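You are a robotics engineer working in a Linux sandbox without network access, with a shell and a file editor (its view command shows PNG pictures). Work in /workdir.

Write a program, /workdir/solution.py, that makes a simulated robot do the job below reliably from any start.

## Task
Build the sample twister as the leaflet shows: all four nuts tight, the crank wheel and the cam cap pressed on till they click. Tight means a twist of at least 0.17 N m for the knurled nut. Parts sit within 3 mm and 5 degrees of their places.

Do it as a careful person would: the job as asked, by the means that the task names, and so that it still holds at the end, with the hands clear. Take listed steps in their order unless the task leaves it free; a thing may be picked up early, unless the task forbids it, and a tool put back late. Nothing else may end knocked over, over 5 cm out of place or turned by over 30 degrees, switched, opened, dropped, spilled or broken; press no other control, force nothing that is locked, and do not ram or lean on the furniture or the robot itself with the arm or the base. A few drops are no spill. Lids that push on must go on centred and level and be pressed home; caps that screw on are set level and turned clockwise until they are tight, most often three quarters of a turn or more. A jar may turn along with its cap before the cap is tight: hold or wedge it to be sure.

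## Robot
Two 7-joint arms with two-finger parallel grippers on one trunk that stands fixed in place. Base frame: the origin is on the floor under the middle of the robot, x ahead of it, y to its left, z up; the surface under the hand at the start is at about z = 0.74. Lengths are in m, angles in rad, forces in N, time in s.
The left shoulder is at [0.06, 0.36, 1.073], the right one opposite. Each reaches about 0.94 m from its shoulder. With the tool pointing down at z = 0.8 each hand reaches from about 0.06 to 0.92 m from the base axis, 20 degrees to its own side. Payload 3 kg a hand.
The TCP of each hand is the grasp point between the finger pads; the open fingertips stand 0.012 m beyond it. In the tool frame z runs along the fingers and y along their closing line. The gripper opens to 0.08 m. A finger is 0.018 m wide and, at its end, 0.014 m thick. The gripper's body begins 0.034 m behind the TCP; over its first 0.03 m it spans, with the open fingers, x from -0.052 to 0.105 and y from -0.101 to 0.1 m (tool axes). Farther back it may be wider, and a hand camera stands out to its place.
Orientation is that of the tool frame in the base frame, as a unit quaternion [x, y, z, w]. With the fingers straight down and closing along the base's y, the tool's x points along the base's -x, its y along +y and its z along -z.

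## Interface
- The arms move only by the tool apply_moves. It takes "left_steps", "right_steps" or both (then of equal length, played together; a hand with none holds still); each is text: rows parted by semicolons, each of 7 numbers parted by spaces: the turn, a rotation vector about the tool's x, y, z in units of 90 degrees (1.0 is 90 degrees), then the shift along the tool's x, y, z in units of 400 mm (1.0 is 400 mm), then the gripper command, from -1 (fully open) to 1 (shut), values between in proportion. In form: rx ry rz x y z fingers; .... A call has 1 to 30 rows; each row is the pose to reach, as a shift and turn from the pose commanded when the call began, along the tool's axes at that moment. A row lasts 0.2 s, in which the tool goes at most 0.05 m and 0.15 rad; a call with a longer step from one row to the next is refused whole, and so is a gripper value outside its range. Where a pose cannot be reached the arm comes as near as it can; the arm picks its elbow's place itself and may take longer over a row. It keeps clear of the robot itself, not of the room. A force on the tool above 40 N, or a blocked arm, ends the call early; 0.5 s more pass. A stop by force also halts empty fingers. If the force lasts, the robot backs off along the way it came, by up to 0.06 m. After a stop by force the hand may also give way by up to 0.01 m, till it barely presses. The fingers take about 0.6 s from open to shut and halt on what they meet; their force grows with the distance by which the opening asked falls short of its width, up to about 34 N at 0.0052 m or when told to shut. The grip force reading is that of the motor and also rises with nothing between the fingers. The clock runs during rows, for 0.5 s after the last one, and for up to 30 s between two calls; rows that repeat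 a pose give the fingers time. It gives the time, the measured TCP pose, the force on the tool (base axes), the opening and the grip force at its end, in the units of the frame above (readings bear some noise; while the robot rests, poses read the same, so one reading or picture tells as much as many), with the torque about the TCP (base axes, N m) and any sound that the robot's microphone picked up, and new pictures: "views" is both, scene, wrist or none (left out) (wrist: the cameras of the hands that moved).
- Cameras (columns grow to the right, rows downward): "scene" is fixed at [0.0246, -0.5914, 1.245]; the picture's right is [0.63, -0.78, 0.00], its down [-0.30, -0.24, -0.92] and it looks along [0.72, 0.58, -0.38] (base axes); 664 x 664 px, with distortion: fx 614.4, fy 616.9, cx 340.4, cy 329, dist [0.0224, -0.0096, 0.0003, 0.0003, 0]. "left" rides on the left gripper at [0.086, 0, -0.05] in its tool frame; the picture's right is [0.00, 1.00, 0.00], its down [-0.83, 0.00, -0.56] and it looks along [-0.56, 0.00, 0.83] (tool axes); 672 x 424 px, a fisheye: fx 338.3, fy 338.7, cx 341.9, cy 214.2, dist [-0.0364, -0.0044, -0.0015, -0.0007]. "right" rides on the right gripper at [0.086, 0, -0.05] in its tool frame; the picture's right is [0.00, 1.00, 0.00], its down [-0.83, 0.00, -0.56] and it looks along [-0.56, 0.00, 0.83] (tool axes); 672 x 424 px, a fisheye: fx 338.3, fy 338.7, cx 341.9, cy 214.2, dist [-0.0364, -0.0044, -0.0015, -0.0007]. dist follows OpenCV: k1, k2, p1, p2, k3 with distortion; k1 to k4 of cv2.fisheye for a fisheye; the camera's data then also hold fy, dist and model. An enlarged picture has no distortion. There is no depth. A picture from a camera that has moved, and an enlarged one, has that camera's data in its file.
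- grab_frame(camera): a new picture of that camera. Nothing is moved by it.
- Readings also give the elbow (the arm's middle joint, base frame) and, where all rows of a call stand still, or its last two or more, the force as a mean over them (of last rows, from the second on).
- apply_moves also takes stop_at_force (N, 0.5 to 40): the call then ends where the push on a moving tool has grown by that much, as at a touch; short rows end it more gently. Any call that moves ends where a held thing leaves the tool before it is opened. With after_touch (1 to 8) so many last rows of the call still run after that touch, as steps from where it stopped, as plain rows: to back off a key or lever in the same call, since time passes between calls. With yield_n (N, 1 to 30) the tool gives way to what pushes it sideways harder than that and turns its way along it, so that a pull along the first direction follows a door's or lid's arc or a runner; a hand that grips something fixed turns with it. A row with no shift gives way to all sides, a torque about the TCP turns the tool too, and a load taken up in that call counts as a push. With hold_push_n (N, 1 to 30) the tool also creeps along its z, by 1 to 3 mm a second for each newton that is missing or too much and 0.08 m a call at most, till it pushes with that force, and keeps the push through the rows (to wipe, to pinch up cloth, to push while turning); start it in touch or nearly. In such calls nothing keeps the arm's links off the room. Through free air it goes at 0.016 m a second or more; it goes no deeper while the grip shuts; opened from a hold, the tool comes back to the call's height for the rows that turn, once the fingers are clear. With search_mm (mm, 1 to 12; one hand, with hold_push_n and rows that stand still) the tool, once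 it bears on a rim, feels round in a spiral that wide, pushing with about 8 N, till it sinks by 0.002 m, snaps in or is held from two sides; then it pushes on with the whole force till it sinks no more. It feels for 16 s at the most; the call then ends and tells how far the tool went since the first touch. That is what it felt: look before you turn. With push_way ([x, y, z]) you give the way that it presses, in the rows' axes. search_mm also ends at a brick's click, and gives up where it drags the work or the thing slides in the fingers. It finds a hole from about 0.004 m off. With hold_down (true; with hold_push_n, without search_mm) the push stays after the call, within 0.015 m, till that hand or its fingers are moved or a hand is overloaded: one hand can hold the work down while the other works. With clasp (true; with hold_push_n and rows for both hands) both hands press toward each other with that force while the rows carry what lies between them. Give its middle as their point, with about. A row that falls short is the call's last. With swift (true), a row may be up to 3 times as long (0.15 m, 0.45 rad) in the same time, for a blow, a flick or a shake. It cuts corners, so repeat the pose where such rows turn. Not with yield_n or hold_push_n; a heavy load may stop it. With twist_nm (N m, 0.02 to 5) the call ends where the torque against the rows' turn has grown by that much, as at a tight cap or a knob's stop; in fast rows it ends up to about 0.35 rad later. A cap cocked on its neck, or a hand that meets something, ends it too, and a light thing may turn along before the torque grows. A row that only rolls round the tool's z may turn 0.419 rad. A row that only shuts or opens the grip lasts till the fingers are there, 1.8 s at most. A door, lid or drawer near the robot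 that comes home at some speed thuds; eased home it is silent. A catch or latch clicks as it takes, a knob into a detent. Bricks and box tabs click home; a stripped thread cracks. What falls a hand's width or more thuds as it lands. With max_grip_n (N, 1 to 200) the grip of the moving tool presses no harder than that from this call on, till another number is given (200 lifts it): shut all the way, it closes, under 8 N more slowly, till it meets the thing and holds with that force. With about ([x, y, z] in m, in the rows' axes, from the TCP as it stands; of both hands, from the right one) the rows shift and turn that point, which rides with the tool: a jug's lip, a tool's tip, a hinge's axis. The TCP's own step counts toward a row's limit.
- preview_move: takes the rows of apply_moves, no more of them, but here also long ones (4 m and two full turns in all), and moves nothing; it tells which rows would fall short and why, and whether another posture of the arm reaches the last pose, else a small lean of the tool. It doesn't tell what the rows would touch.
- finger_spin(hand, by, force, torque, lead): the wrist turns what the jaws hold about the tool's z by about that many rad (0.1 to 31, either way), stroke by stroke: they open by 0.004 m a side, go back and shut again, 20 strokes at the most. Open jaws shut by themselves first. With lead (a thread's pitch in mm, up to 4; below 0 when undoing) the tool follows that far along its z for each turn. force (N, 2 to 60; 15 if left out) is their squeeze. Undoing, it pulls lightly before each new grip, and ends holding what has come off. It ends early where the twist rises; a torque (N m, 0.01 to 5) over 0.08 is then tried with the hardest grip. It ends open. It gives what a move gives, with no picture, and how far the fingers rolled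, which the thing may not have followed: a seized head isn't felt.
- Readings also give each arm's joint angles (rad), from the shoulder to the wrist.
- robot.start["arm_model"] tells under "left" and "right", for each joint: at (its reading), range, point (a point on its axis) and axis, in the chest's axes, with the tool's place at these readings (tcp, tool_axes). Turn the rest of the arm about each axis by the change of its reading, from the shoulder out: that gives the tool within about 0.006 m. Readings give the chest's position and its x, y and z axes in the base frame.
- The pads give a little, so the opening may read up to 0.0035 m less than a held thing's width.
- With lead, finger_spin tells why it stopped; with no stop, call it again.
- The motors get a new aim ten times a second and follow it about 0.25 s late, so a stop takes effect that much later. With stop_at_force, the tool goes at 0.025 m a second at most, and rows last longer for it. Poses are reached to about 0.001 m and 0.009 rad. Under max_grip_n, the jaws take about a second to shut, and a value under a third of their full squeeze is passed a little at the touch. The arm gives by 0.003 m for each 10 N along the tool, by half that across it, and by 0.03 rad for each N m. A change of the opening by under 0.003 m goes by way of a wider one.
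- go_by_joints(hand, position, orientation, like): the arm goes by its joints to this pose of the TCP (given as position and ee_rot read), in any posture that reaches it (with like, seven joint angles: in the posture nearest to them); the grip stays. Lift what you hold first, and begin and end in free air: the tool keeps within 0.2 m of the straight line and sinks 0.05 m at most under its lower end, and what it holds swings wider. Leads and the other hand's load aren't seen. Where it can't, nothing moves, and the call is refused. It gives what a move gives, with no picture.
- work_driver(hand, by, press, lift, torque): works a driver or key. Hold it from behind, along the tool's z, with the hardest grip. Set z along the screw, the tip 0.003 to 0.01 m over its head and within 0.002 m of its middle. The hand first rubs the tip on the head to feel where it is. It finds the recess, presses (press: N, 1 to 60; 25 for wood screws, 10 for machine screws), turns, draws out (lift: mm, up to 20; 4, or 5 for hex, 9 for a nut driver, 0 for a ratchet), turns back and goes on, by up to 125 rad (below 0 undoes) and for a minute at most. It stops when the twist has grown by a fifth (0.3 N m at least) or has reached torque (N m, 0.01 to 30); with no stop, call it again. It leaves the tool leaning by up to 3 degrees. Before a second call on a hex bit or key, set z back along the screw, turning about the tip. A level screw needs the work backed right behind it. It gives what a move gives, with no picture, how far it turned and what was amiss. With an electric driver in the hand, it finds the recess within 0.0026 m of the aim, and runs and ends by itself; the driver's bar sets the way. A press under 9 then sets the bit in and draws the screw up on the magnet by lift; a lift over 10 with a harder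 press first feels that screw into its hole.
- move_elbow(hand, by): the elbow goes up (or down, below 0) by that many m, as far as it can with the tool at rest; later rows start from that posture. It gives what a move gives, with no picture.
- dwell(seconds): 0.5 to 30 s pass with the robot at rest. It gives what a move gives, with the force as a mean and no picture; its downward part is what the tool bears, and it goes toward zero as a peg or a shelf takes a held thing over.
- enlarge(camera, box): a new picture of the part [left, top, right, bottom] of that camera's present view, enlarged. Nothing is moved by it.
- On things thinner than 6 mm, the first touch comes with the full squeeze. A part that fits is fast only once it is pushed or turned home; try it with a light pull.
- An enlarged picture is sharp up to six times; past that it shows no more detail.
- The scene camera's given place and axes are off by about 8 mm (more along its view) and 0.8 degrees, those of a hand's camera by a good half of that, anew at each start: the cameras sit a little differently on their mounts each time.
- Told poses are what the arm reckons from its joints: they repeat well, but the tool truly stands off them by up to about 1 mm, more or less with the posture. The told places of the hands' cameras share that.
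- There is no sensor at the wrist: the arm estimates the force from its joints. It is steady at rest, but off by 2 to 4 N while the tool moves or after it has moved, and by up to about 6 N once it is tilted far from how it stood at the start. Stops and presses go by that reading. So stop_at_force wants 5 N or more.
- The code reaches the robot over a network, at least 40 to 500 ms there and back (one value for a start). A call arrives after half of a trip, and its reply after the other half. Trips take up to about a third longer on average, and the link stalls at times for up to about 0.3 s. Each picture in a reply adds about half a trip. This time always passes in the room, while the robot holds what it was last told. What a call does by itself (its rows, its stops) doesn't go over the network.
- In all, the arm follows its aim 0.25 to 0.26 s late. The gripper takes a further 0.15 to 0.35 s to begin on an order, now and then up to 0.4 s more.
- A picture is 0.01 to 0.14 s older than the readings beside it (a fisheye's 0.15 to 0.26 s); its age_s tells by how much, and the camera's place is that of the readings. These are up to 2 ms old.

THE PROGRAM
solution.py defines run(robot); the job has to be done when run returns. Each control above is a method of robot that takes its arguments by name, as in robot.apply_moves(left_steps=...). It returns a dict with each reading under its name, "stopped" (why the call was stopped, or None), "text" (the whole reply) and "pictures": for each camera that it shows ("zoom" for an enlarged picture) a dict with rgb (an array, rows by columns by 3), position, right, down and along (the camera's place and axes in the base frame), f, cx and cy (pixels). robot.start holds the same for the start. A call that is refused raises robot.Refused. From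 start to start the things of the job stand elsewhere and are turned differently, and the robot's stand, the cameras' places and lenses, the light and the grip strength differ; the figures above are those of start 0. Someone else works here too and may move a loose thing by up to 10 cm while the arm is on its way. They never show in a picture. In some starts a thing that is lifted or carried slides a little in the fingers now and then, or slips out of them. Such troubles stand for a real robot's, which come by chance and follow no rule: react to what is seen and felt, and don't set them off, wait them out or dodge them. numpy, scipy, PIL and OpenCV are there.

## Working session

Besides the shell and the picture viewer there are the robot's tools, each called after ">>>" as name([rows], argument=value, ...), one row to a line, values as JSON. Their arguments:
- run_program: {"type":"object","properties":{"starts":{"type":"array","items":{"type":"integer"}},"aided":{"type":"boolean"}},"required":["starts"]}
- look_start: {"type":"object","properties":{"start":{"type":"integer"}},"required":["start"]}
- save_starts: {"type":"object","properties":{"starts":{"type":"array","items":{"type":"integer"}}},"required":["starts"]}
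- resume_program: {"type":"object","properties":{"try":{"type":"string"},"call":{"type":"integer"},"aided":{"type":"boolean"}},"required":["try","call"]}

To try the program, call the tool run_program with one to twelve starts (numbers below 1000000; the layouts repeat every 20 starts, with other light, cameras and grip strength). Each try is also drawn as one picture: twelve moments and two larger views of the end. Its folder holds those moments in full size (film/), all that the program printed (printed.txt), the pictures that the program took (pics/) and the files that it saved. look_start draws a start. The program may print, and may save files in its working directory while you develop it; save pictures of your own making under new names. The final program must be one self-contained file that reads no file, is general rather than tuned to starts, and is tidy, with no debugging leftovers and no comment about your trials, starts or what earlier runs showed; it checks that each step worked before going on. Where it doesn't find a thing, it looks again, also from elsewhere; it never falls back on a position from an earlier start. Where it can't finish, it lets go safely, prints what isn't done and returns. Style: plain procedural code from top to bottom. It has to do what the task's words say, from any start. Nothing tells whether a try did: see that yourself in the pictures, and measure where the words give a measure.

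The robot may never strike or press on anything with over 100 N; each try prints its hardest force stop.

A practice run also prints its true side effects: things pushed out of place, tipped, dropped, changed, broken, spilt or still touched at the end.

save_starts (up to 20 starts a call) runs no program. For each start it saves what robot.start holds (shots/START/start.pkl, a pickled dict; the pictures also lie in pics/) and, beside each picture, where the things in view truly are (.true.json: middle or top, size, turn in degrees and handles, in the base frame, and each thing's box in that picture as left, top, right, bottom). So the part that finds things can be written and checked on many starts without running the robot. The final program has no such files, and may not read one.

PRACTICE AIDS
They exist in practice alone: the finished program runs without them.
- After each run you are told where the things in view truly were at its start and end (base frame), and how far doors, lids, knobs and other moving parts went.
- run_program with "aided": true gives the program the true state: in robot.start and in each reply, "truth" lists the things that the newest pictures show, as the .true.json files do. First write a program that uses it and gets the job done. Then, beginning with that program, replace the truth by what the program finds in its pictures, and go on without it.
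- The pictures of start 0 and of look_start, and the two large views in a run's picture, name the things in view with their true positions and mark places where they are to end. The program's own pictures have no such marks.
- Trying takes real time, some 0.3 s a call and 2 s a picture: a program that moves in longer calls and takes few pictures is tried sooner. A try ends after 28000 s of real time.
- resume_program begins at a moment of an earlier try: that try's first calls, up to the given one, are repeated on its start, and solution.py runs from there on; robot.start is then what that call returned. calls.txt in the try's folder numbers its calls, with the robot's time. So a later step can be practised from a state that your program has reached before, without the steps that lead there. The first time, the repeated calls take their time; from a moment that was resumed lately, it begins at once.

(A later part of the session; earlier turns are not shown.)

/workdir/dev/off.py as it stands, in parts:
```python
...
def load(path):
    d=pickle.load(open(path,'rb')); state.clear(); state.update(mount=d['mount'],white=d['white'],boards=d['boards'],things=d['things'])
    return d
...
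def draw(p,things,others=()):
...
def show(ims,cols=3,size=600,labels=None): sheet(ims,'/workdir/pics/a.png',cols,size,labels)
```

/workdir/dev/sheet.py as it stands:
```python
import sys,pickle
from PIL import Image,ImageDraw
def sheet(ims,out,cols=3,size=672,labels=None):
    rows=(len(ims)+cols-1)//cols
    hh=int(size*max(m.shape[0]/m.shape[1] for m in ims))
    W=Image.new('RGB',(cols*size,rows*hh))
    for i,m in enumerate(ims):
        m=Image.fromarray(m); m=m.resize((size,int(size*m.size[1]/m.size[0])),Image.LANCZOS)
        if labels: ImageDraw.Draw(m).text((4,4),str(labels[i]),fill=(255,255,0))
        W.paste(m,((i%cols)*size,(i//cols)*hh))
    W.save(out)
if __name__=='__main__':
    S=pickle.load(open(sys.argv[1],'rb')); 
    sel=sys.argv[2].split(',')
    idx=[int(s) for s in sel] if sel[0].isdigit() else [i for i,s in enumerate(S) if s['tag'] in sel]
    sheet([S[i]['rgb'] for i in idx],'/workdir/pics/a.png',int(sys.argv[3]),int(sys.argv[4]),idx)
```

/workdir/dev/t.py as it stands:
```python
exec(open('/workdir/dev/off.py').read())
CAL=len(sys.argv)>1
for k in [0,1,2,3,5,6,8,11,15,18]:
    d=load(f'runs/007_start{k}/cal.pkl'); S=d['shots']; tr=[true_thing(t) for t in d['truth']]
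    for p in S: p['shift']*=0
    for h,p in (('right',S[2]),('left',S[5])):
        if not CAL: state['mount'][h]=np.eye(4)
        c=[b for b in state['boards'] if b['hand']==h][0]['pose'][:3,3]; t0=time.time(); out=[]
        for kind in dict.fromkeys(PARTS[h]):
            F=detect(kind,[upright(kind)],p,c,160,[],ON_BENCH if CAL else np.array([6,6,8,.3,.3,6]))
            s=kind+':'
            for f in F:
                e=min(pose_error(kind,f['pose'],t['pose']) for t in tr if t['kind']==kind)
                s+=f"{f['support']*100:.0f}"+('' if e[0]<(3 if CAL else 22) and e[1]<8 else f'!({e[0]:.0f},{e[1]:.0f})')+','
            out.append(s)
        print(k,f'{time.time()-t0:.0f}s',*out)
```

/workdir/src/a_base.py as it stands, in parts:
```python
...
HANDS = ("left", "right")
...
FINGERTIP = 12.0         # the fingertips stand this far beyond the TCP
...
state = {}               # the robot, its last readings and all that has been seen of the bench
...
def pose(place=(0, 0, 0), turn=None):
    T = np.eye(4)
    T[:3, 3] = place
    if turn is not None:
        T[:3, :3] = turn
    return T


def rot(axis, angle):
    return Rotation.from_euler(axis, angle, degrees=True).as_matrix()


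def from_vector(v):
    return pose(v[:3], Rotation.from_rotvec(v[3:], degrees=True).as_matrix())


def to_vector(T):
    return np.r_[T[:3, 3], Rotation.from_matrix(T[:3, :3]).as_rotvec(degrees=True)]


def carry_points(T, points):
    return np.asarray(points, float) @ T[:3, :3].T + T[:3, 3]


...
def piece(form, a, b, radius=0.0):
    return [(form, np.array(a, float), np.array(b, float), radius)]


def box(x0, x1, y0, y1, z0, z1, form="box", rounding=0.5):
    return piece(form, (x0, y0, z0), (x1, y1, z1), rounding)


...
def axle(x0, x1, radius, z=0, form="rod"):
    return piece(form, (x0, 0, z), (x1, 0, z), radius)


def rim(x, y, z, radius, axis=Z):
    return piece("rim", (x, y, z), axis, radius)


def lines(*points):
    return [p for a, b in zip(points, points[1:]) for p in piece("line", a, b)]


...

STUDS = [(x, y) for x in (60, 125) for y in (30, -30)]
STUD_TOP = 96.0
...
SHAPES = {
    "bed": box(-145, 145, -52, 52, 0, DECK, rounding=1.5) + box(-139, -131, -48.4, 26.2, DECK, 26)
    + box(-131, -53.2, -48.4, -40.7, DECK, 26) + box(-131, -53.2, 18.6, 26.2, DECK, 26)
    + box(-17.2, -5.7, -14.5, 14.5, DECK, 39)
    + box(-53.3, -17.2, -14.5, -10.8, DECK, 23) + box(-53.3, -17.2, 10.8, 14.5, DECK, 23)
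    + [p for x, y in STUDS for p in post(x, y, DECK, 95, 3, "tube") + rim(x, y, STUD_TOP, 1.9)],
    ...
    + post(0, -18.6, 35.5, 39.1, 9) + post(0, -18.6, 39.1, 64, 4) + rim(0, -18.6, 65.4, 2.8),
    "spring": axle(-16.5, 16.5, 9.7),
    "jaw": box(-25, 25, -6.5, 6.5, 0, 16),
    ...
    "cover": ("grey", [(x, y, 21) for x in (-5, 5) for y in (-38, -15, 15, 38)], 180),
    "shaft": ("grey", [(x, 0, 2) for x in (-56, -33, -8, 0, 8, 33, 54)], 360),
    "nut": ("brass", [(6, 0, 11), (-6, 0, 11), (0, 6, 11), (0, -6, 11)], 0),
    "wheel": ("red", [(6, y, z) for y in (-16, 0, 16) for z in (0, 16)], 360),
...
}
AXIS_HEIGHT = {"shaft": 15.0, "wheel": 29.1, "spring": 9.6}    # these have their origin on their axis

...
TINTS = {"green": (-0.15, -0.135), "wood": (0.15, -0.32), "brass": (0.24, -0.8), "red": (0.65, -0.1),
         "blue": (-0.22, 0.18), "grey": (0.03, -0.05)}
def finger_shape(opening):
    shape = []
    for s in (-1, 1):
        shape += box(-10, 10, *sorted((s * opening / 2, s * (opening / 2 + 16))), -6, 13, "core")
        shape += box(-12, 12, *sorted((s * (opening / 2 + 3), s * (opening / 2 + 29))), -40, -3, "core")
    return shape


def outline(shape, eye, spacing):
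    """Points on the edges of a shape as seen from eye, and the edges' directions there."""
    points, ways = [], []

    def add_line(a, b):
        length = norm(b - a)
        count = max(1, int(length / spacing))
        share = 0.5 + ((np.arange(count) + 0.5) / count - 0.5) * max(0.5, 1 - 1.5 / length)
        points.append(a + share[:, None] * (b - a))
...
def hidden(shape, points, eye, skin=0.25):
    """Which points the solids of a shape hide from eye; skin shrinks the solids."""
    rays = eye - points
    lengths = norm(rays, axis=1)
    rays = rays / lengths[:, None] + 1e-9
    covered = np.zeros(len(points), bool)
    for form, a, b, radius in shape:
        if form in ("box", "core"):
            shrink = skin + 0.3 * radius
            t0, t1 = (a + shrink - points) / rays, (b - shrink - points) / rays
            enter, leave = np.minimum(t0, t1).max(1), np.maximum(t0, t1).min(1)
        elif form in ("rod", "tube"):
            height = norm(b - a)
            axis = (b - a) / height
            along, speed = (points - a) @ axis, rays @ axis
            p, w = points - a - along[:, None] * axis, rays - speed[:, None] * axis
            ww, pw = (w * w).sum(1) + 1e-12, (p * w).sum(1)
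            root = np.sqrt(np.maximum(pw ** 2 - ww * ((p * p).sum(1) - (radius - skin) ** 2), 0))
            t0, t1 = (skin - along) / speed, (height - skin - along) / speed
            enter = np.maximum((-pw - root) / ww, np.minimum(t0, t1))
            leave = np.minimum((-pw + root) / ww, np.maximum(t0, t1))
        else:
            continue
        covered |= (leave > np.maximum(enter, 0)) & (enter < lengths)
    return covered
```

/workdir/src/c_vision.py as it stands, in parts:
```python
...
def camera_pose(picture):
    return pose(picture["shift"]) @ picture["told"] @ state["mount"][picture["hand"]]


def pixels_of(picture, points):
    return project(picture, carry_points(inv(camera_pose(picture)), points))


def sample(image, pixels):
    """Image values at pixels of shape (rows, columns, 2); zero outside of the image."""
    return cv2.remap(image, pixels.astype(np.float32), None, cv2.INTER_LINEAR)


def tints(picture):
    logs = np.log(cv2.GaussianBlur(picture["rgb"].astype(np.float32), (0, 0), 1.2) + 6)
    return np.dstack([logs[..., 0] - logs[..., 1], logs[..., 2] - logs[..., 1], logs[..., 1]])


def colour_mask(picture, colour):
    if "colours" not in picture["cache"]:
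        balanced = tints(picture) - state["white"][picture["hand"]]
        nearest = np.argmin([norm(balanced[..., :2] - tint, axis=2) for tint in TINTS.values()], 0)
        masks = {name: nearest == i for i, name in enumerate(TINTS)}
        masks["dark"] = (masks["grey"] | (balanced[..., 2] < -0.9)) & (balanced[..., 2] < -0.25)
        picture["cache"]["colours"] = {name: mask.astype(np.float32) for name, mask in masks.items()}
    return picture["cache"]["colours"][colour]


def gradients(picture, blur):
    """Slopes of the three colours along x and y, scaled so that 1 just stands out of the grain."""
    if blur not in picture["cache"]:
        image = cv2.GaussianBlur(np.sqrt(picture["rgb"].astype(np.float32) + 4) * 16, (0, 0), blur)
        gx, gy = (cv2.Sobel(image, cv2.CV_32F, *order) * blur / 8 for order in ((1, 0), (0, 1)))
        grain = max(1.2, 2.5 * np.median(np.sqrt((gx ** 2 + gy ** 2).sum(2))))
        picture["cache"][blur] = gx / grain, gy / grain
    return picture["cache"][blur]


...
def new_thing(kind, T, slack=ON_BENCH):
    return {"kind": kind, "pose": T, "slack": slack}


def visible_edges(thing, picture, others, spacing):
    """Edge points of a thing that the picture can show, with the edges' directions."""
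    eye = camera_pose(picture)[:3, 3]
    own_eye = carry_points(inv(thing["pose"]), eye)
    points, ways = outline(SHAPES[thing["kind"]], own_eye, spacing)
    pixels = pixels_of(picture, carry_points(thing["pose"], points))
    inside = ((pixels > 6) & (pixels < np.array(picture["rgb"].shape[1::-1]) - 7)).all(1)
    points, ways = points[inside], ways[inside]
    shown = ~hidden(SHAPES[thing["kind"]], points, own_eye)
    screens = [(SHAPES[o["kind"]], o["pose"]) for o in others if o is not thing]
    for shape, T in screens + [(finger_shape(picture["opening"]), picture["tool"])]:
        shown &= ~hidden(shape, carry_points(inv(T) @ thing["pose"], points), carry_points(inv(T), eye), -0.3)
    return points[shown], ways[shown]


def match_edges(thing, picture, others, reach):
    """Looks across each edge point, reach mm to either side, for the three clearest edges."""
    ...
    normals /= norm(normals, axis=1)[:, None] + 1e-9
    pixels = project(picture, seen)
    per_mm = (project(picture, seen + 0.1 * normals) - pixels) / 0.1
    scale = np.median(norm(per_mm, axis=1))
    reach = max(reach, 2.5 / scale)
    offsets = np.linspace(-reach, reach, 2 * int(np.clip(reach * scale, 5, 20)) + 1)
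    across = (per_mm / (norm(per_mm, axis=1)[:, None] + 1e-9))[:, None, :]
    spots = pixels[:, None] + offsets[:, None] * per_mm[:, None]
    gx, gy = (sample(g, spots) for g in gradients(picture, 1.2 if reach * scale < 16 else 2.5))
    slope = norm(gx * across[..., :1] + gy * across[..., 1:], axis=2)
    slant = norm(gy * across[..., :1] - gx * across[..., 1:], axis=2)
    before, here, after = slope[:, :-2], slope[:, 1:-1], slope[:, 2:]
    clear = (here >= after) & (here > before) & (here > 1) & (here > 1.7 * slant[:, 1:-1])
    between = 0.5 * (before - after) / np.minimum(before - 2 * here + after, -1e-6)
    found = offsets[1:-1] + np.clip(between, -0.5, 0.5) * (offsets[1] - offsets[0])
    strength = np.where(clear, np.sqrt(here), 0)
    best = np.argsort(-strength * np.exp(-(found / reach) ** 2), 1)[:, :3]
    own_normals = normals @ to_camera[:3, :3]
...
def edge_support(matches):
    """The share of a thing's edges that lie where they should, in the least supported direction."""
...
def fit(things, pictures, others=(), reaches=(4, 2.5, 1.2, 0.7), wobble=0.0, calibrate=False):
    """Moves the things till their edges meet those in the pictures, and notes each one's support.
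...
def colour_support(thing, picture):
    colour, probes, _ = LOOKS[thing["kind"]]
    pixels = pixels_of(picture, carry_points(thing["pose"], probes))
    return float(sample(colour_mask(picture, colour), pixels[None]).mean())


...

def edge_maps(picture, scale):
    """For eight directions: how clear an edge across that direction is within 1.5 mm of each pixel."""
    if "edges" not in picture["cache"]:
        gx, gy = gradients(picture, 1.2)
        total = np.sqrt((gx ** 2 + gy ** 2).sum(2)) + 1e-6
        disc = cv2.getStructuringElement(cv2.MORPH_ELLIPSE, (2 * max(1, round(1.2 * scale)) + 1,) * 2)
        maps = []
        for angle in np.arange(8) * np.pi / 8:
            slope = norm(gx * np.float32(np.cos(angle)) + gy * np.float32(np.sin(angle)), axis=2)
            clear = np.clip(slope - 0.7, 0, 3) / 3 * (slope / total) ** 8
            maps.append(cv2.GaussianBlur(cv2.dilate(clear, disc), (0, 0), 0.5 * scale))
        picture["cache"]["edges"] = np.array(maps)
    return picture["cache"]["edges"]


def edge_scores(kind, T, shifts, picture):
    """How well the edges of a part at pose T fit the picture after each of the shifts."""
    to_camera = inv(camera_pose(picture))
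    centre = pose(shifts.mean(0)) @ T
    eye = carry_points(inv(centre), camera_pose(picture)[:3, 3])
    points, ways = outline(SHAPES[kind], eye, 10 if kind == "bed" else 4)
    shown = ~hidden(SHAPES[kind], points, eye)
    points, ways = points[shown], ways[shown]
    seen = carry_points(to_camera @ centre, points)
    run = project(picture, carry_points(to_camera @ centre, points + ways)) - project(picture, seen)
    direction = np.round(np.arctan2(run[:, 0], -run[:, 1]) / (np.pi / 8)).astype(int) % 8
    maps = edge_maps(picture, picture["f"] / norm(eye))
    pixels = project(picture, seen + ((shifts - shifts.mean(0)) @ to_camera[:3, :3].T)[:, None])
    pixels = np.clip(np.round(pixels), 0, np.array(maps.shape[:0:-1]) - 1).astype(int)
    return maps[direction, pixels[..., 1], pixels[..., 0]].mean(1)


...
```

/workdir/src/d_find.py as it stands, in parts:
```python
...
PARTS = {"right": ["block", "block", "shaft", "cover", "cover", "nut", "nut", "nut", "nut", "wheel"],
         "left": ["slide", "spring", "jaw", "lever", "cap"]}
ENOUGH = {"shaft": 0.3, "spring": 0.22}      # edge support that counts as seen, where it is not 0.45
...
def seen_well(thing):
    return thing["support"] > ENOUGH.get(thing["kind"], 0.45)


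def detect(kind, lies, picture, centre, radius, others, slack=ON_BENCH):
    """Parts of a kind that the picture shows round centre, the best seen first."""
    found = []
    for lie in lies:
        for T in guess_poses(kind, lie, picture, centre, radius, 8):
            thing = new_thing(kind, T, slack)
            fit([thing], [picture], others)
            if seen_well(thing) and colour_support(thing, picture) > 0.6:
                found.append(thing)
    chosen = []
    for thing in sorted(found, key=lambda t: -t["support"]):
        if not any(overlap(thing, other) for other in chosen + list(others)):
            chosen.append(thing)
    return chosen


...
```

```bash
cd /workdir && python3 - <<'E'
s=open('src/a_base.py').read()
s=s.replace('''"shaft": ("grey", [(x, 0, 2) for x in (-56, -33, -8, 0, 8, 33, 54)], 360),''','''"shaft": ("grey", [(x, 0, 2) for x in (-56, -33, -8, 0, 8, 33, 54)]
              + [(x, y, 1) for x in (68, 74) for y in (-2, 2)], 360),''')
s=s.replace('''def outline(shape''','''def gripper_shape(opening):
    """The fingers, the body, the box on its back and the camera, in the tool frame."""
    return (finger_shape(opening) + box(-22, 22, -102, 102, -150, -34, "core")
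            + box(-52, -21, -17, 17, -150, -40, "core") + box(66, 106, -19, 19, -150, -33, "core"))


def outline(shape''')
s=s.replace('''        shape += box(-10, 10, *sorted((s * opening / 2, s * (opening / 2 + 16))), -6, 13, "core")
        shape += box(-12, 12, *sorted((s * (opening / 2 + 3), s * (opening / 2 + 29))), -40, -3, "core")''','''        for half, thickness, z0, z1 in ((9, 15, -6, FINGERTIP), (10, 21, -14, -5), (11, 28, -40, -13)):
            shape += box(-half, half, *sorted((s * opening / 2, s * (opening / 2 + thickness))), z0, z1, "core")''')
s=s.replace('''            shrink = skin + 0.3 * radius
''','''            shrink = skin + 0.3 * radius * (form == "box")
''')
open('src/a_base.py','w').write(s)
s=open('src/c_vision.py').read()
s=s.replace('''def gradients(picture, blur):
    """Slopes of the three colours along x and y, scaled so that 1 just stands out of the grain."""
    if blur not in picture["cache"]:
        image = cv2.GaussianBlur(np.sqrt(picture["rgb"].astype(np.float32) + 4) * 16, (0, 0), blur)
        gx, gy = (cv2.Sobel(image, cv2.CV_32F, *order) * blur / 8 for order in ((1, 0), (0, 1)))
        grain = max(1.2, 2.5 * np.median(np.sqrt((gx ** 2 + gy ** 2).sum(2))))
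        picture["cache"][blur] = gx / grain, gy / grain
    return picture["cache"][blur]
''','''def disc(radius):
    return cv2.getStructuringElement(cv2.MORPH_ELLIPSE, (2 * max(1, round(radius)) + 1,) * 2)


def coil_gap(kind, scale):
    """Half the width, in pixels, of the gaps that are filled to make the spring look solid."""
    return round(2.2 * scale) if kind == "spring" else 0


def gradients(picture, blur, gap):
    """Slopes of the three colours along x and y, scaled so that 1 just stands out of the grain."""
    if (blur, gap) not in picture["cache"]:
        image = np.sqrt(picture["rgb"].astype(np.float32) + 4) * 16
        if gap:
            image = cv2.morphologyEx(cv2.GaussianBlur(image, (0, 0), 0.8), cv2.MORPH_OPEN, disc(gap))
        image = cv2.GaussianBlur(image, (0, 0), blur)
        gx, gy = (cv2.Sobel(image, cv2.CV_32F, *order) * blur / 8 for order in ((1, 0), (0, 1)))
        grain = max(3.0 if gap else 1.2, 2.5 * np.median(np.sqrt((gx ** 2 + gy ** 2).sum(2))))
        picture["cache"][blur, gap] = gx / grain, gy / grain
    return picture["cache"][blur, gap]
''')
s=s.replace('''    gx, gy = (sample(g, spots) for g in gradients(picture, 1.2 if reach * scale < 16 else 2.5))
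''','''    gap = coil_gap(thing["kind"], scale)
    blur = max(1.2 if reach * scale < 16 else 2.5, 0.3 * gap)
    gx, gy = (sample(g, spots) for g in gradients(picture, blur, gap))
''')
s=s.replace('''def edge_maps(picture, scale):
    """For eight directions: how clear an edge across that direction is within 1.5 mm of each pixel."""
    if "edges" not in picture["cache"]:
        gx, gy = gradients(picture, 1.2)
        total = np.sqrt((gx ** 2 + gy ** 2).sum(2)) + 1e-6
        disc = cv2.getStructuringElement(cv2.MORPH_ELLIPSE, (2 * max(1, round(1.2 * scale)) + 1,) * 2)
''','''def edge_maps(picture, kind, scale):
    """For eight directions: how clear an edge across that direction is within 1.5 mm of each pixel."""
    name = "edges", kind == "spring"
    if name not in picture["cache"]:
        gap = coil_gap(kind, scale)
        gx, gy = gradients(picture, max(1.2, 0.3 * gap), gap)
        total = np.sqrt((gx ** 2 + gy ** 2).sum(2)) + 1e-6
''')
s=s.replace('''cv2.dilate(clear, disc), (0, 0), 0.5 * scale))
        picture["cache"]["edges"] = np.array(maps)
    return picture["cache"]["edges"]''','''cv2.dilate(clear, disc(1.2 * scale)), (0, 0), 0.5 * scale))
        picture["cache"][name] = np.array(maps)
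    return picture["cache"][name]''')
s=s.replace('edge_maps(picture, picture["f"] / norm(eye))','edge_maps(picture, kind, picture["f"] / norm(eye))')
s=s.replace('''        picture["cache"]["colours"] = {name: mask.astype(np.float32) for name, mask in masks.items()}
''','''        free = np.ones(nearest.shape, np.uint8)
        for _, a, b, _ in finger_shape(picture["opening"]):
            corners = carry_points(picture["tool"], np.stack(np.meshgrid(*np.c_[a - 1, b + 1]), -1).reshape(8, 3))
            cv2.fillConvexPoly(free, cv2.convexHull(pixels_of(picture, corners).astype(np.int32)), 0)
        picture["cache"]["colours"] = {name: (mask * free).astype(np.float32) for name, mask in masks.items()}
''')
s=s.replace('''    screens = [(SHAPES[o["kind"]], o["pose"]) for o in others if o is not thing]
    for shape, T in screens + [(finger_shape(picture["opening"]), picture["tool"])]:
        shown &= ~hidden(shape, carry_points(inv(T) @ thing["pose"], points), carry_points(inv(T), eye), -0.3)
''','''    screens = [(SHAPES[o["kind"]], o["pose"], -0.3) for o in others if o is not thing]
    for shape, T, skin in screens + [(finger_shape(picture["opening"]), picture["tool"], -1.0)]:
        shown &= ~hidden(shape, carry_points(inv(T) @ thing["pose"], points), carry_points(inv(T), eye), skin)
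''')
open('src/c_vision.py','w').write(s)
s=open('src/d_find.py').read()
s=s.replace('''            if seen_well(thing) and colour_support(thing, picture) > 0.6:
                found.append(thing)
    chosen = []
    for thing in sorted(found, key=lambda t: -t["support"]):''','''            colour = colour_support(thing, picture)
            if seen_well(thing) and colour > 0.6:
                found.append((thing["support"] + 0.5 * colour, thing))
    chosen = []
    for _, thing in sorted(found, key=lambda entry: -entry[0]):''')
s=s.replace('"left": ["slide", "spring", "jaw", "lever", "cap"]','"left": ["slide", "lever", "jaw", "cap", "spring"]')
open('src/d_find.py','w').write(s)
s=open('dev/t.py').read()
s=s.replace("out=[]","out=[]; O=[]").replace("160,[],","160,O,").replace("            s=kind+':'","            s=kind+':'; O+=F[:PARTS[h].count(kind)]")
open('dev/t.py','w').write(s)
E
python3 dev/t.py & python3 dev/t.py cal > /tmp/cal.txt; wait; cat /tmp/cal.txt | grep '!'
```

```text
0 3s block:89,86, shaft:32!(8,180), cover:72,71, nut:84,82,77,73, wheel:68,
0 2s slide:61, lever:74, jaw:78, cap:76, spring:38,29!(295,87),
1 3s block:89,84, shaft:41, cover:76,70, nut:80,79,76,67, wheel:72,
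1 1s slide:72, lever:78, jaw:84, cap:74, spring:48,
2 3s block:85,84, shaft:41, cover:69,65, nut:79,75,74,62, wheel:70,
2 2s slide:69, lever:74, jaw:84, cap:76, spring:44,22!(258,89),
3 3s block:91,91,46!(105,1), shaft:41,38!(114,96), cover:82,75, nut:86,80,78,71,51, wheel:71,
3 2s slide:68, lever:73, jaw:68, cap:75, spring:30,
5 3s block:84,83, shaft:36, cover:70,66, nut:80,75,74,57, wheel:66,
5 2s slide:74, lever:80, jaw:80, cap:74, spring:46!(24,1),
6 3s block:84,82, shaft:46,38!(120,95), cover:78,61, nut:83,80,76,61, wheel:67,
6 2s slide:71, lever:78, jaw:63, cap:81, spring:25!(15,30),
8 3s block:87,84, shaft:37, cover:68,65, nut:79,77,74,59, wheel:66,
8 1s slide:59, lever:77, jaw:84, cap:76, spring:37,
11 3s block:87,85, shaft:41!(7,179), cover:79,68, nut:84,83,77,72, wheel:63,
11 2s slide:71, lever:80, jaw:60, cap:76, spring:23,
15 3s block:90,86, shaft:36, cover:78,75, nut:86,82,78,78, wheel:72,
15 1s slide:71, lever:79, jaw:71, cap:78, spring:45,
18 3s block:88,84, shaft:48, cover:79,68, nut:82,81,77,77, wheel:72,
18 2s slide:55, lever:72, jaw:78, cap:77, spring:32,30!(274,82),
0 3s block:88,86, shaft:41, cover:72,71, nut:80,79,77,73,46!(20,0), wheel:69,
0 2s slide:62, lever:73, jaw:63, cap:76, spring:46!(5,1),
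1 2s slide:69, lever:80, jaw:81, cap:74, spring:46!(4,0),
2 2s slide:71, lever:74, jaw:67, cap:76, spring:52!(165,3),30!(3,1),25!(270,85),
3 3s block:91,89, shaft:41!(2,177), cover:82,72, nut:85,80,76,66, wheel:75,
5 2s slide:75, lever:81, jaw:61, cap:75, spring:36!(3,3),
6 2s slide:72, lever:78, jaw:58, cap:81,45!(210,0), spring:27,
11 2s slide:72, lever:78, jaw:54, cap:78, spring:31!(3,1),
15 2s slide:73, lever:76, jaw:58, cap:77, spring:38!(4,0),
```

```bash
cd /workdir && cat > dev/t2.py <<'E'
exec(open('/workdir/dev/off.py').read())
S=pickle.load(open('runs/004_start0/shots.pkl','rb'))
b=lambda im: np.clip(im[90:582,90:582]*1.7,0,255).astype(np.uint8)
show([b(S[i]['rgb']) for i in (4,9,14,19,24,29)],3,520)
E
python3 dev/t2.py
```

```text
(no output)
```

View /workdir/pics/a.png

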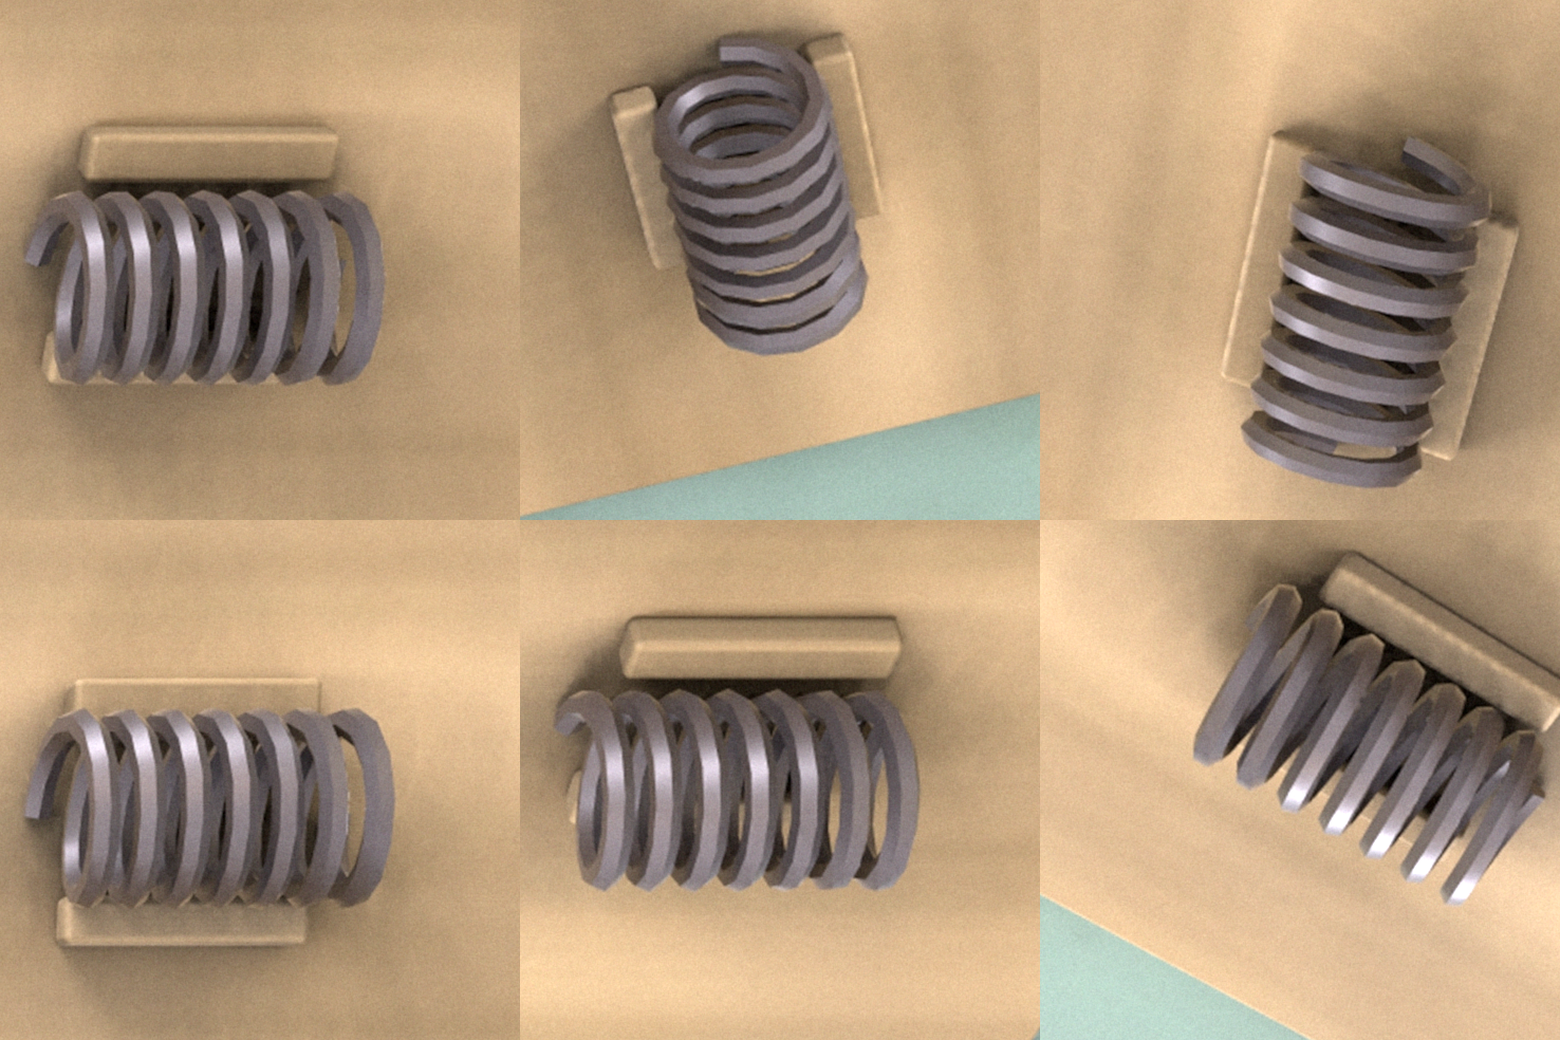

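```bash
cd /workdir && python3 - <<'E'
s=open('src/c_vision.py').read()
s=s.replace('''        image = np.sqrt(picture["rgb"].astype(np.float32) + 4) * 16
        if gap:
            image = cv2.morphologyEx(cv2.GaussianBlur(image, (0, 0), 0.8), cv2.MORPH_OPEN, disc(gap))
        image = cv2.GaussianBlur(image, (0, 0), blur)
''','''        if gap:
            solid = cv2.morphologyEx(cv2.medianBlur(colour_mask(picture, "grey"), 3), cv2.MORPH_CLOSE, disc(gap))
            image = np.dstack([solid * 20] * 3)
        else:
            image = np.sqrt(picture["rgb"].astype(np.float32) + 4) * 16
        image = cv2.GaussianBlur(image, (0, 0), blur)
''').replace("max(3.0 if gap else 1.2, 2.5","max(1.2, 2.5")
open('src/c_vision.py','w').write(s)
s=open('src/a_base.py').read()
s=s.replace('''STUDS = [''','''def coil(way):
    """The last turn of the spring's wire at one of its ends."""
    points = [(way * (16.1 - 4.6 * a / np.pi / 2), way * HAND * 8.6 * np.sin(a), -8.6 * np.cos(a))
              for a in np.linspace(0, 2 * np.pi, 11)]
    return [p for a, b in zip(points, points[1:]) for p in piece("tube", a, b, 1.3)]


HAND = 1
STUDS = [''')
s=s.replace('"spring": axle(-16.5, 16.5, 9.7),','"spring": axle(-14.5, 14.5, 9.6, form="tube") + coil(-1) + coil(1),')
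open('src/a_base.py','w').write(s)
E
cat >> dev/off.py <<'E'
def load004():
    import json
    S=pickle.load(open('/workdir/runs/004_start0/shots.pkl','rb')); st=json.load(open('/workdir/dev/dims.json'))
    d=load('/workdir/runs/007_start0/cal.pkl'); last=None; vid=-1
    for h in HANDS: state['mount'][h]=from_vector(np.array(st['cam'][h][:6]))
    for p in S:
        p['first']= last is None or np.abs(last-p['tcp']).max()>1e-3
        vid+=p['first']; last=p['tcp']; T=p['tcp'].copy(); T[:3,3]*=1000; v=st['view'][str(vid)]
        p.update(told=pose(v[:3])@pose(np.array(p['position'])*1000,Rotation.from_matrix(np.c_[p['right'],p['down'],p['along']]).as_matrix())@from_vector(np.r_[0,0,0,np.array(v[3:])*0.1]),tool=T,opening=80,shift=np.zeros(3),cache={})
    TH={k:new_thing(k,pose(np.array(o['p'][:3])+(0,0,AXIS_HEIGHT.get(k,0)),rot('z',o['p'][3]))) for k,o in st['obj'].items()}
    return S,TH
def refit(kind,build,d,groups,fixed=(),reaches=(1.5,1,0.7,0.5,0.5),wobble=0.3):
    """groups: list of (thing, pictures, others); fits the dict d of dimensions with the poses"""
    keys=[k for k in d if k not in fixed]
    for reach in reaches:
        SHAPES[kind]=build(d); rows=[];F=[];Wt=[]
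        pics=[(gi,p) for gi,g in enumerate(groups) for p in g[1]]; n=len(keys)+6*len(groups)+3*len(pics)
        for j,(gi,p) in enumerate(pics):
            th,_,oth=groups[gi]; m=match_edges(th,p,oth,reach)
            if not m: continue
            eye=carry_points(inv(th['pose']),camera_pose(p)[:3,3]); sp=1.5 if reach<2 else 2.5
            P,_=outline(SHAPES[kind],eye,sp); V,_=visible_edges(th,p,oth,sp)
            idx=np.array([np.argmin(abs(P-v).sum(1)) for v in V]); R=np.zeros((len(V),n))
            for i,k in enumerate(keys):
                for e in (1e-4,-1e-4):
                    P2,_=outline(build({**d,k:d[k]+e}),eye,sp)
                    if len(P2)==len(P): R[:,i]=((P2-P)[idx]*m['by_thing'][:,:3]).sum(1)/e; break
            R[:,len(keys)+6*gi:][:,:6]=m['by_thing']; R[:,len(keys)+6*len(groups)+3*j:][:,:3]=m['by_shift']
            rows.append(R);F.append(m['found']);Wt.append(m['strength'])
        J=np.vstack(rows);F=np.vstack(F);Wt=np.vstack(Wt)
        K=np.concatenate([np.ones(len(keys))]+[1/(g[0]['slack']*0.3+1e-4)**2 for g in groups]+[np.full(3*len(pics),1/wobble**2)])
        mv=np.r_[np.zeros(len(keys)+6*len(groups)),np.concatenate([p['shift'] for _,p in pics])]; c=np.zeros(n)
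        for sh in (1,.7,.5,.4,.3,.3):
            near=1/(1+((F-(J@c)[:,None])/(sh*max(reach,0.7)))**2)**2; w=4*near*near*Wt/((near*Wt).sum(1,keepdims=True)+1e-9)
            c=np.linalg.solve((J.T*w.sum(1))@J+np.diag(K),J.T@(w*F).sum(1)-K*mv)
        for i,k in enumerate(keys): d[k]+=c[i]
        for gi,g in enumerate(groups): g[0]['pose']=g[0]['pose']@from_vector(c[len(keys)+6*gi:][:6])
        for j,(_,p) in enumerate(pics): p['shift']=p['shift']+c[len(keys)+6*len(groups)+3*j:][:3]
    SHAPES[kind]=build(d)
    print(kind,{k:round(float(v),2) for k,v in d.items()},[round(edge_support([m for m in [match_edges(groups[gi][0],p,groups[gi][2],1.2)] if m]),2) for gi,p in pics])
E
cat > dev/t2.py <<'E'
exec(open('/workdir/dev/off.py').read())
S,TH=load004()
V=[p for p in S if p['tag']=='spring']; ims=[]
for HAND in (1,-1):
    SHAPES['spring']=axle(-14.5, 14.5, 9.6, form="tube") + coil(-1) + coil(1)
    for p in V:
        t=dict(TH['spring']); fit([t],[p]); print(HAND,round(t['support'],2),to_vector(inv(TH['spring']['pose'])@t['pose'])[[0,1,5]])
        if p is V[0] or p is V[2] or p is V[1]: ims.append(draw(p,[t]))
V=[p for p in S if p['tag']=='shaft']
def shaft(d):
    s=axle(-d['a'],d['b'],d['r'])+axle(d['b'],d['e'],d['er'])+axle(-d['w'],-d['a'],d['wr'],form='tube')
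    for k in (-1,1): s+=axle(*sorted((k*d['b0'],k*d['b1'])),d['br'])+axle(*sorted((k*d['f0'],k*d['f1'])),d['fr'])
    return s
d=dict(a=64.8,b=62,r=7,e=77,er=3.9,w=77,wr=1.2,b0=23.6,b1=41.5,br=13,f0=18.3,f1=21.5,fr=15.4)
t=TH['shaft']; t['slack']=np.array([3,3,3,0.1,0.1,3.]); refit('shaft',shaft,d,[(t,V,[])],fixed=('w',)); print(t['pose'][:3,3])
ims+=[draw(p,[t]) for p in V[:3]]
show(ims,3,600)
E
python3 dev/t2.py
```

```text
1 0.17 [-1.08  0.28 -0.66]
1 0.29 [-0.77 -0.1  -0.96]
1 0.22 [-0.74 -1.39 -0.05]
1 0.2 [-0.92 -1.54 -0.33]
1 0.17 [ 2.23  0.97 -0.56]
1 0.25 [0.64 0.07 4.34]
-1 0.41 [-0.34  0.26  0.04]
-1 0.4 [-1.15 -0.09 -0.75]
-1 0.44 [-0.05 -1.39  0.55]
-1 0.45 [-0.21  0.18  0.45]
-1 0.34 [-0.45  0.95  0.99]
-1 0.38 [-0.    0.01  0.01]
shaft {'a': 64.86, 'b': 62.21, 'r': 6.95, 'e': 76.91, 'er': 3.33, 'w': 77.0, 'wr': 1.2, 'b0': 23.5, 'b1': 40.65, 'br': 12.97, 'f0': 17.94, 'f1': 21.92, 'fr': 14.27} [0.61, 0.72, 0.52, 0.55, 0.61, 0.74]
[ 630.15 -269.29  764.51]
```

View /workdir/pics/a.png

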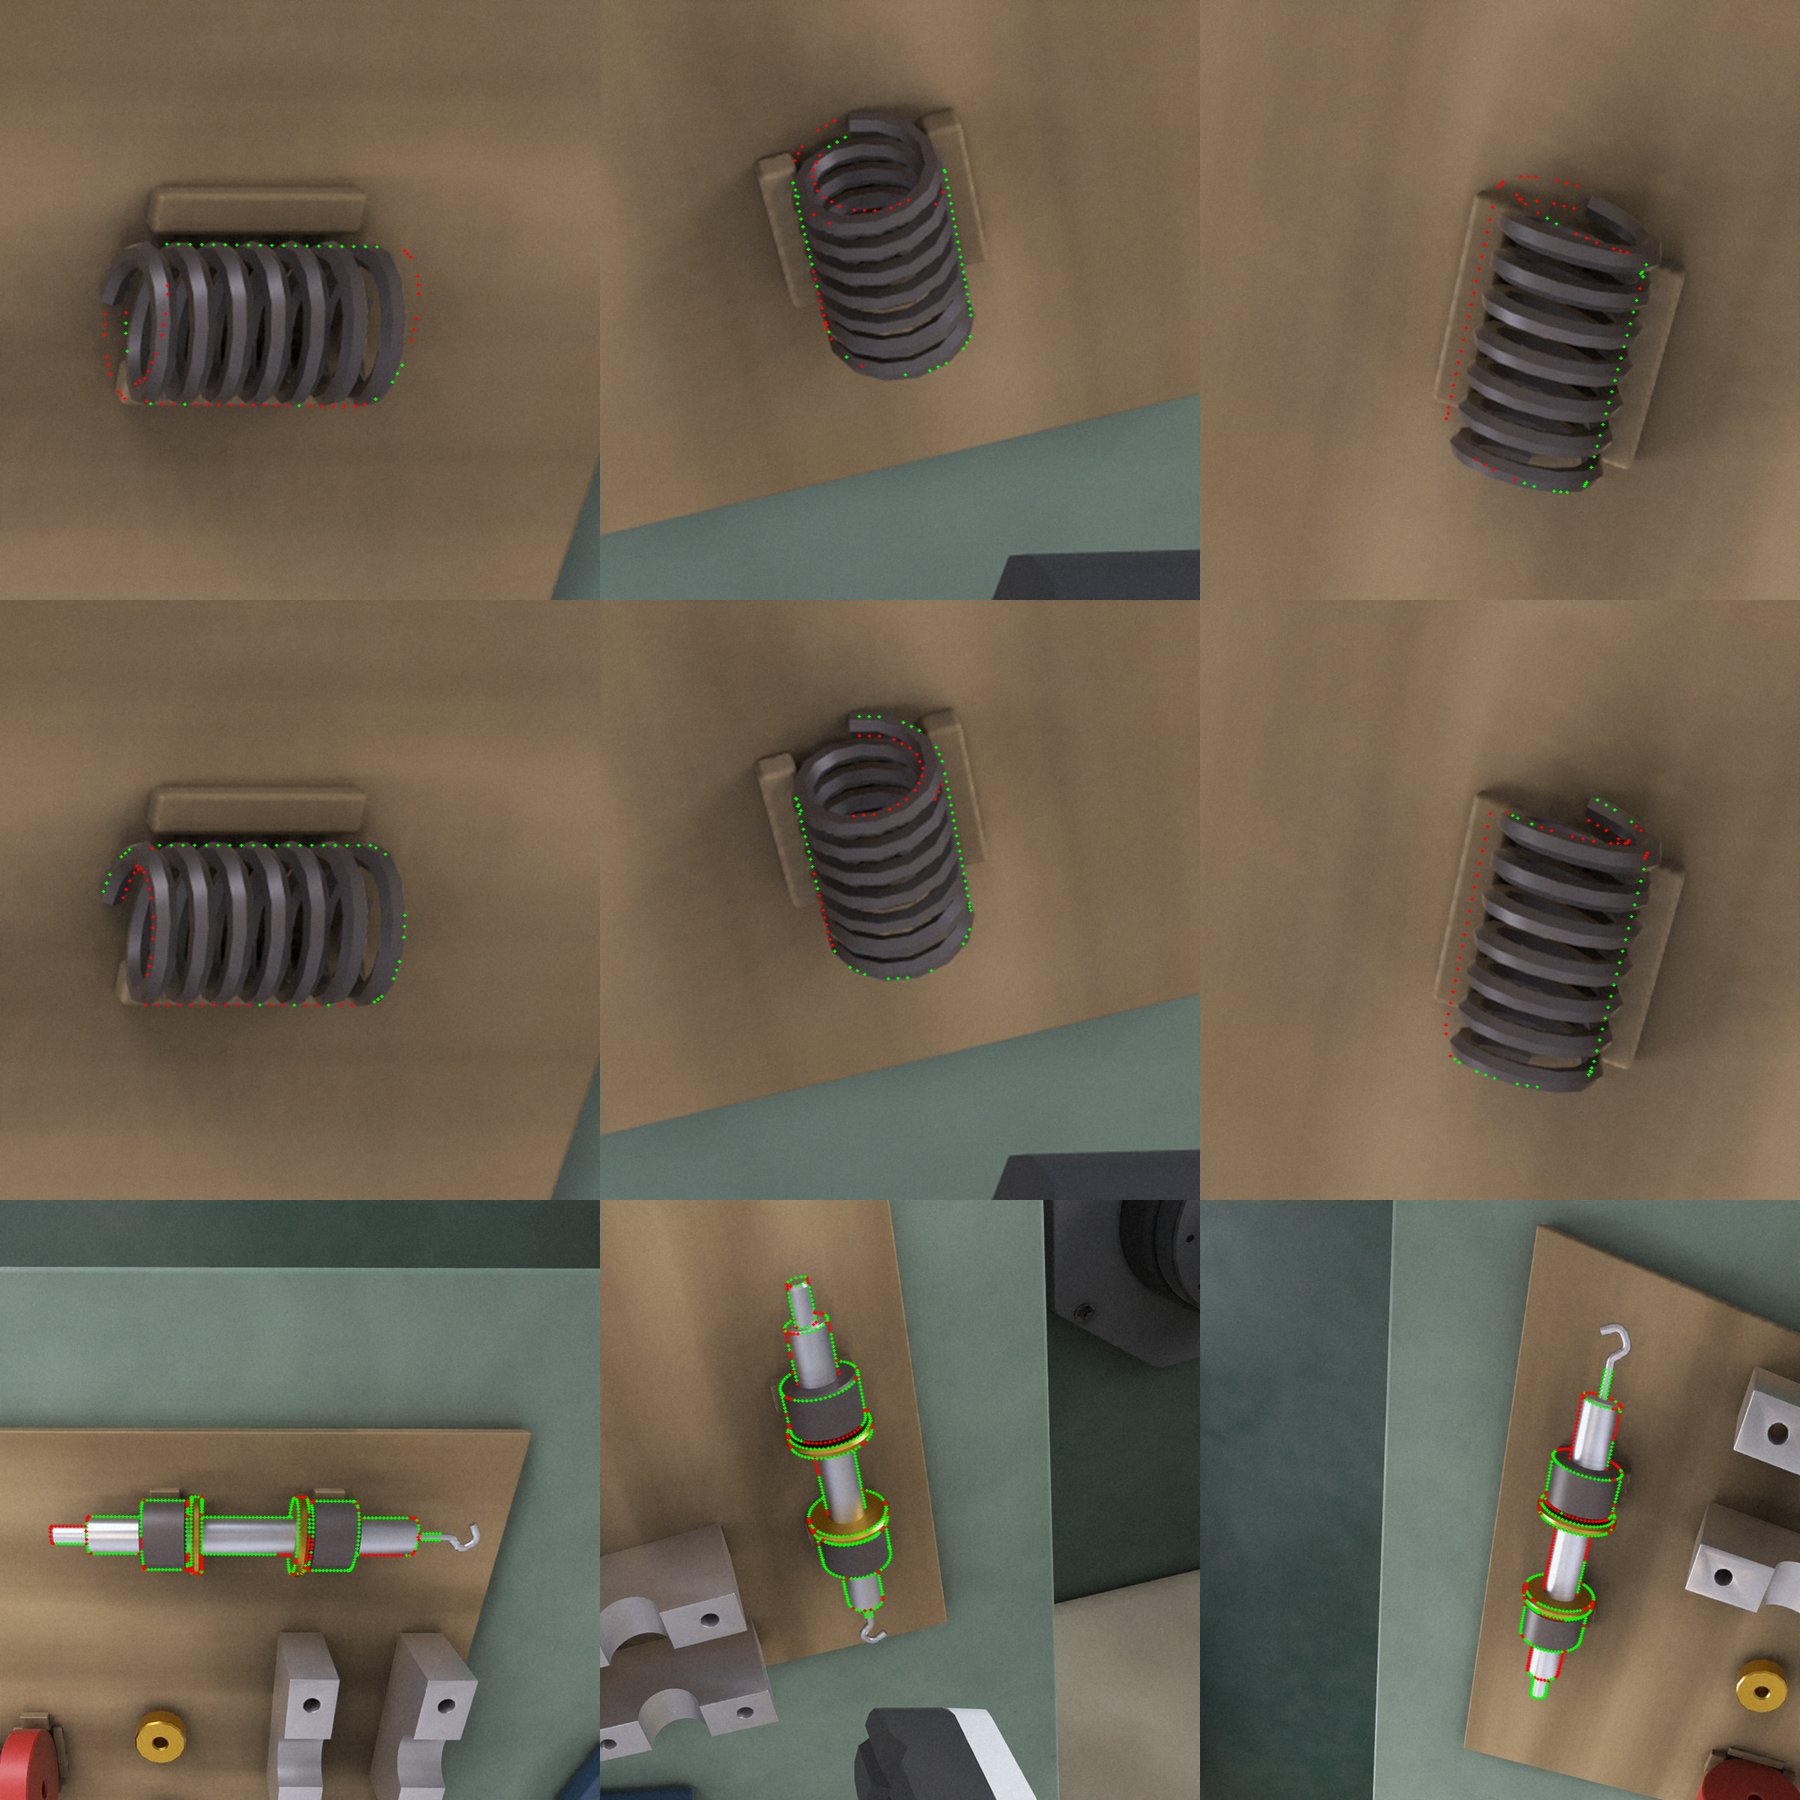

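```bash
cd /workdir && python3 - <<'E'
s=open('src/c_vision.py').read()
s=s.replace('''            solid = cv2.morphologyEx(cv2.medianBlur(colour_mask(picture, "grey"), 3), cv2.MORPH_CLOSE, disc(gap))
            image = np.dstack([solid * 20] * 3)
''','''            balanced = (tints(picture) - state["white"][picture["hand"]])[..., :2]
            unlike = np.maximum(norm(balanced - TINTS["grey"], axis=2), 0.05).astype(np.float32)
            image = np.dstack([100 * cv2.morphologyEx(unlike, cv2.MORPH_OPEN, disc(gap))] * 3)
''')
open('src/c_vision.py','w').write(s)
s=open('src/a_base.py').read()
s=s.replace('''    points = [(way * (16.1 - 4.6 * a / np.pi / 2), way * HAND * 8.6 * np.sin(a), -8.6 * np.cos(a))
              for a in np.linspace(0, 2 * np.pi, 11)]
    return [p for a, b in zip(points, points[1:]) for p in piece("tube", a, b, 1.3)]


HAND = 1
''','''    return lines(*[(way * (17.2 - 4.6 * a / np.pi / 2), -way * 9.3 * np.sin(a), -9.3 * np.cos(a))
                   for a in np.linspace(0, 2 * np.pi, 15)])


''').replace('"""The last turn of the spring\'s wire at one of its ends."""','"""The outer edge of the spring\'s last turn at one of its ends."""')
s=s.replace('axle(-14.5, 14.5, 9.6, form="tube")','axle(-12.6, 12.6, 9.6, form="tube")')
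s=s.replace('"shaft": 15.0','"shaft": 15.5')
open('src/a_base.py','w').write(s)
E
cat > dev/t2.py <<'E'
exec(open('/workdir/dev/off.py').read())
S,TH=load004()
V=[p for p in S if p['tag']=='spring']; ims=[]
for p in V:
    t=dict(TH['spring']); fit([t],[p]); print(round(t['support'],2),to_vector(inv(TH['spring']['pose'])@t['pose'])[[0,1,5]])
    if p is V[0] or p is V[2] or p is V[1]: ims.append(draw(p,[t]))
V=[p for p in S if p['tag']=='shaft']
def shaft(d):
    s=axle(-d['a'],d['b'],d['r'])+axle(d['b'],d['e'],d['er'])+axle(-d['w'],-d['a'],d['wr'],form='tube')
    for k in (-1,1): s+=axle(*sorted((k*d['b0'],k*d['b1'])),d['br'])+axle(*sorted((k*d['f0'],k*d['f1'])),d['fr'])+rim(k*d['g'],0,0,d['gr'],X)+rim(k*d['h'],0,0,d['hr'],X)
    return s
d=dict(a=64.8,b=62,r=7,e=77,er=3.5,w=77,wr=1.2,b0=24,b1=40.7,br=13,f0=19.1,f1=20.9,fr=15.5,g=18,gr=14.3,h=41.9,hr=12)
t=TH['shaft']; t['slack']=np.array([3,3,3,0.1,0.1,3.]); refit('shaft',shaft,d,[(t,V,[])],fixed=('w',),reaches=(0.7,0.5,0.5,0.5)); print(t['pose'][:3,3])
p=V[2]; eye=camera_pose(p); 
for p in (V[0],V[2],V[5]):
    for X_ in [(-80,0,0),(-84,4,0),(-88,2,0),(-90,-2,0),(-88,-6,0)]: pass
    im=p['rgb'].copy()
    for x in range(-95,-70,5):
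        for y in range(-10,11,5): cv2.circle(im,tuple(int(v*16) for v in pixels_of(p,carry_points(t['pose'],(x,y,0)))),10 if y else 16,(255,0,0),-1,cv2.LINE_AA,4)
    u,v=pixels_of(p,carry_points(t['pose'],(-83,0,0))).astype(int); ims.append(im[max(0,v-60):v+60,max(0,u-60):u+60])
show(ims,3,450)
E
python3 dev/t2.py
```

```text
0.57 [-0.29  0.08 -0.33]
0.57 [-1.09 -0.09 -0.58]
0.34 [ 0.04  0.64 -0.5 ]
0.51 [-0.17  0.07  1.09]
0.57 [-0.22  0.77 -0.24]
0.46 [-0.05  0.37  1.74]
shaft {'a': 64.87, 'b': 62.24, 'r': 6.94, 'e': 76.89, 'er': 3.33, 'w': 77.0, 'wr': 1.19, 'b0': 24.55, 'b1': 40.66, 'br': 13.0, 'f0': 19.11, 'f1': 20.73, 'fr': 15.45, 'g': 17.92, 'gr': 14.23, 'h': 41.77, 'hr': 12.01} [0.58, 0.77, 0.6, 0.55, 0.72, 0.79]
[ 630.17 -269.3   764.62]
```

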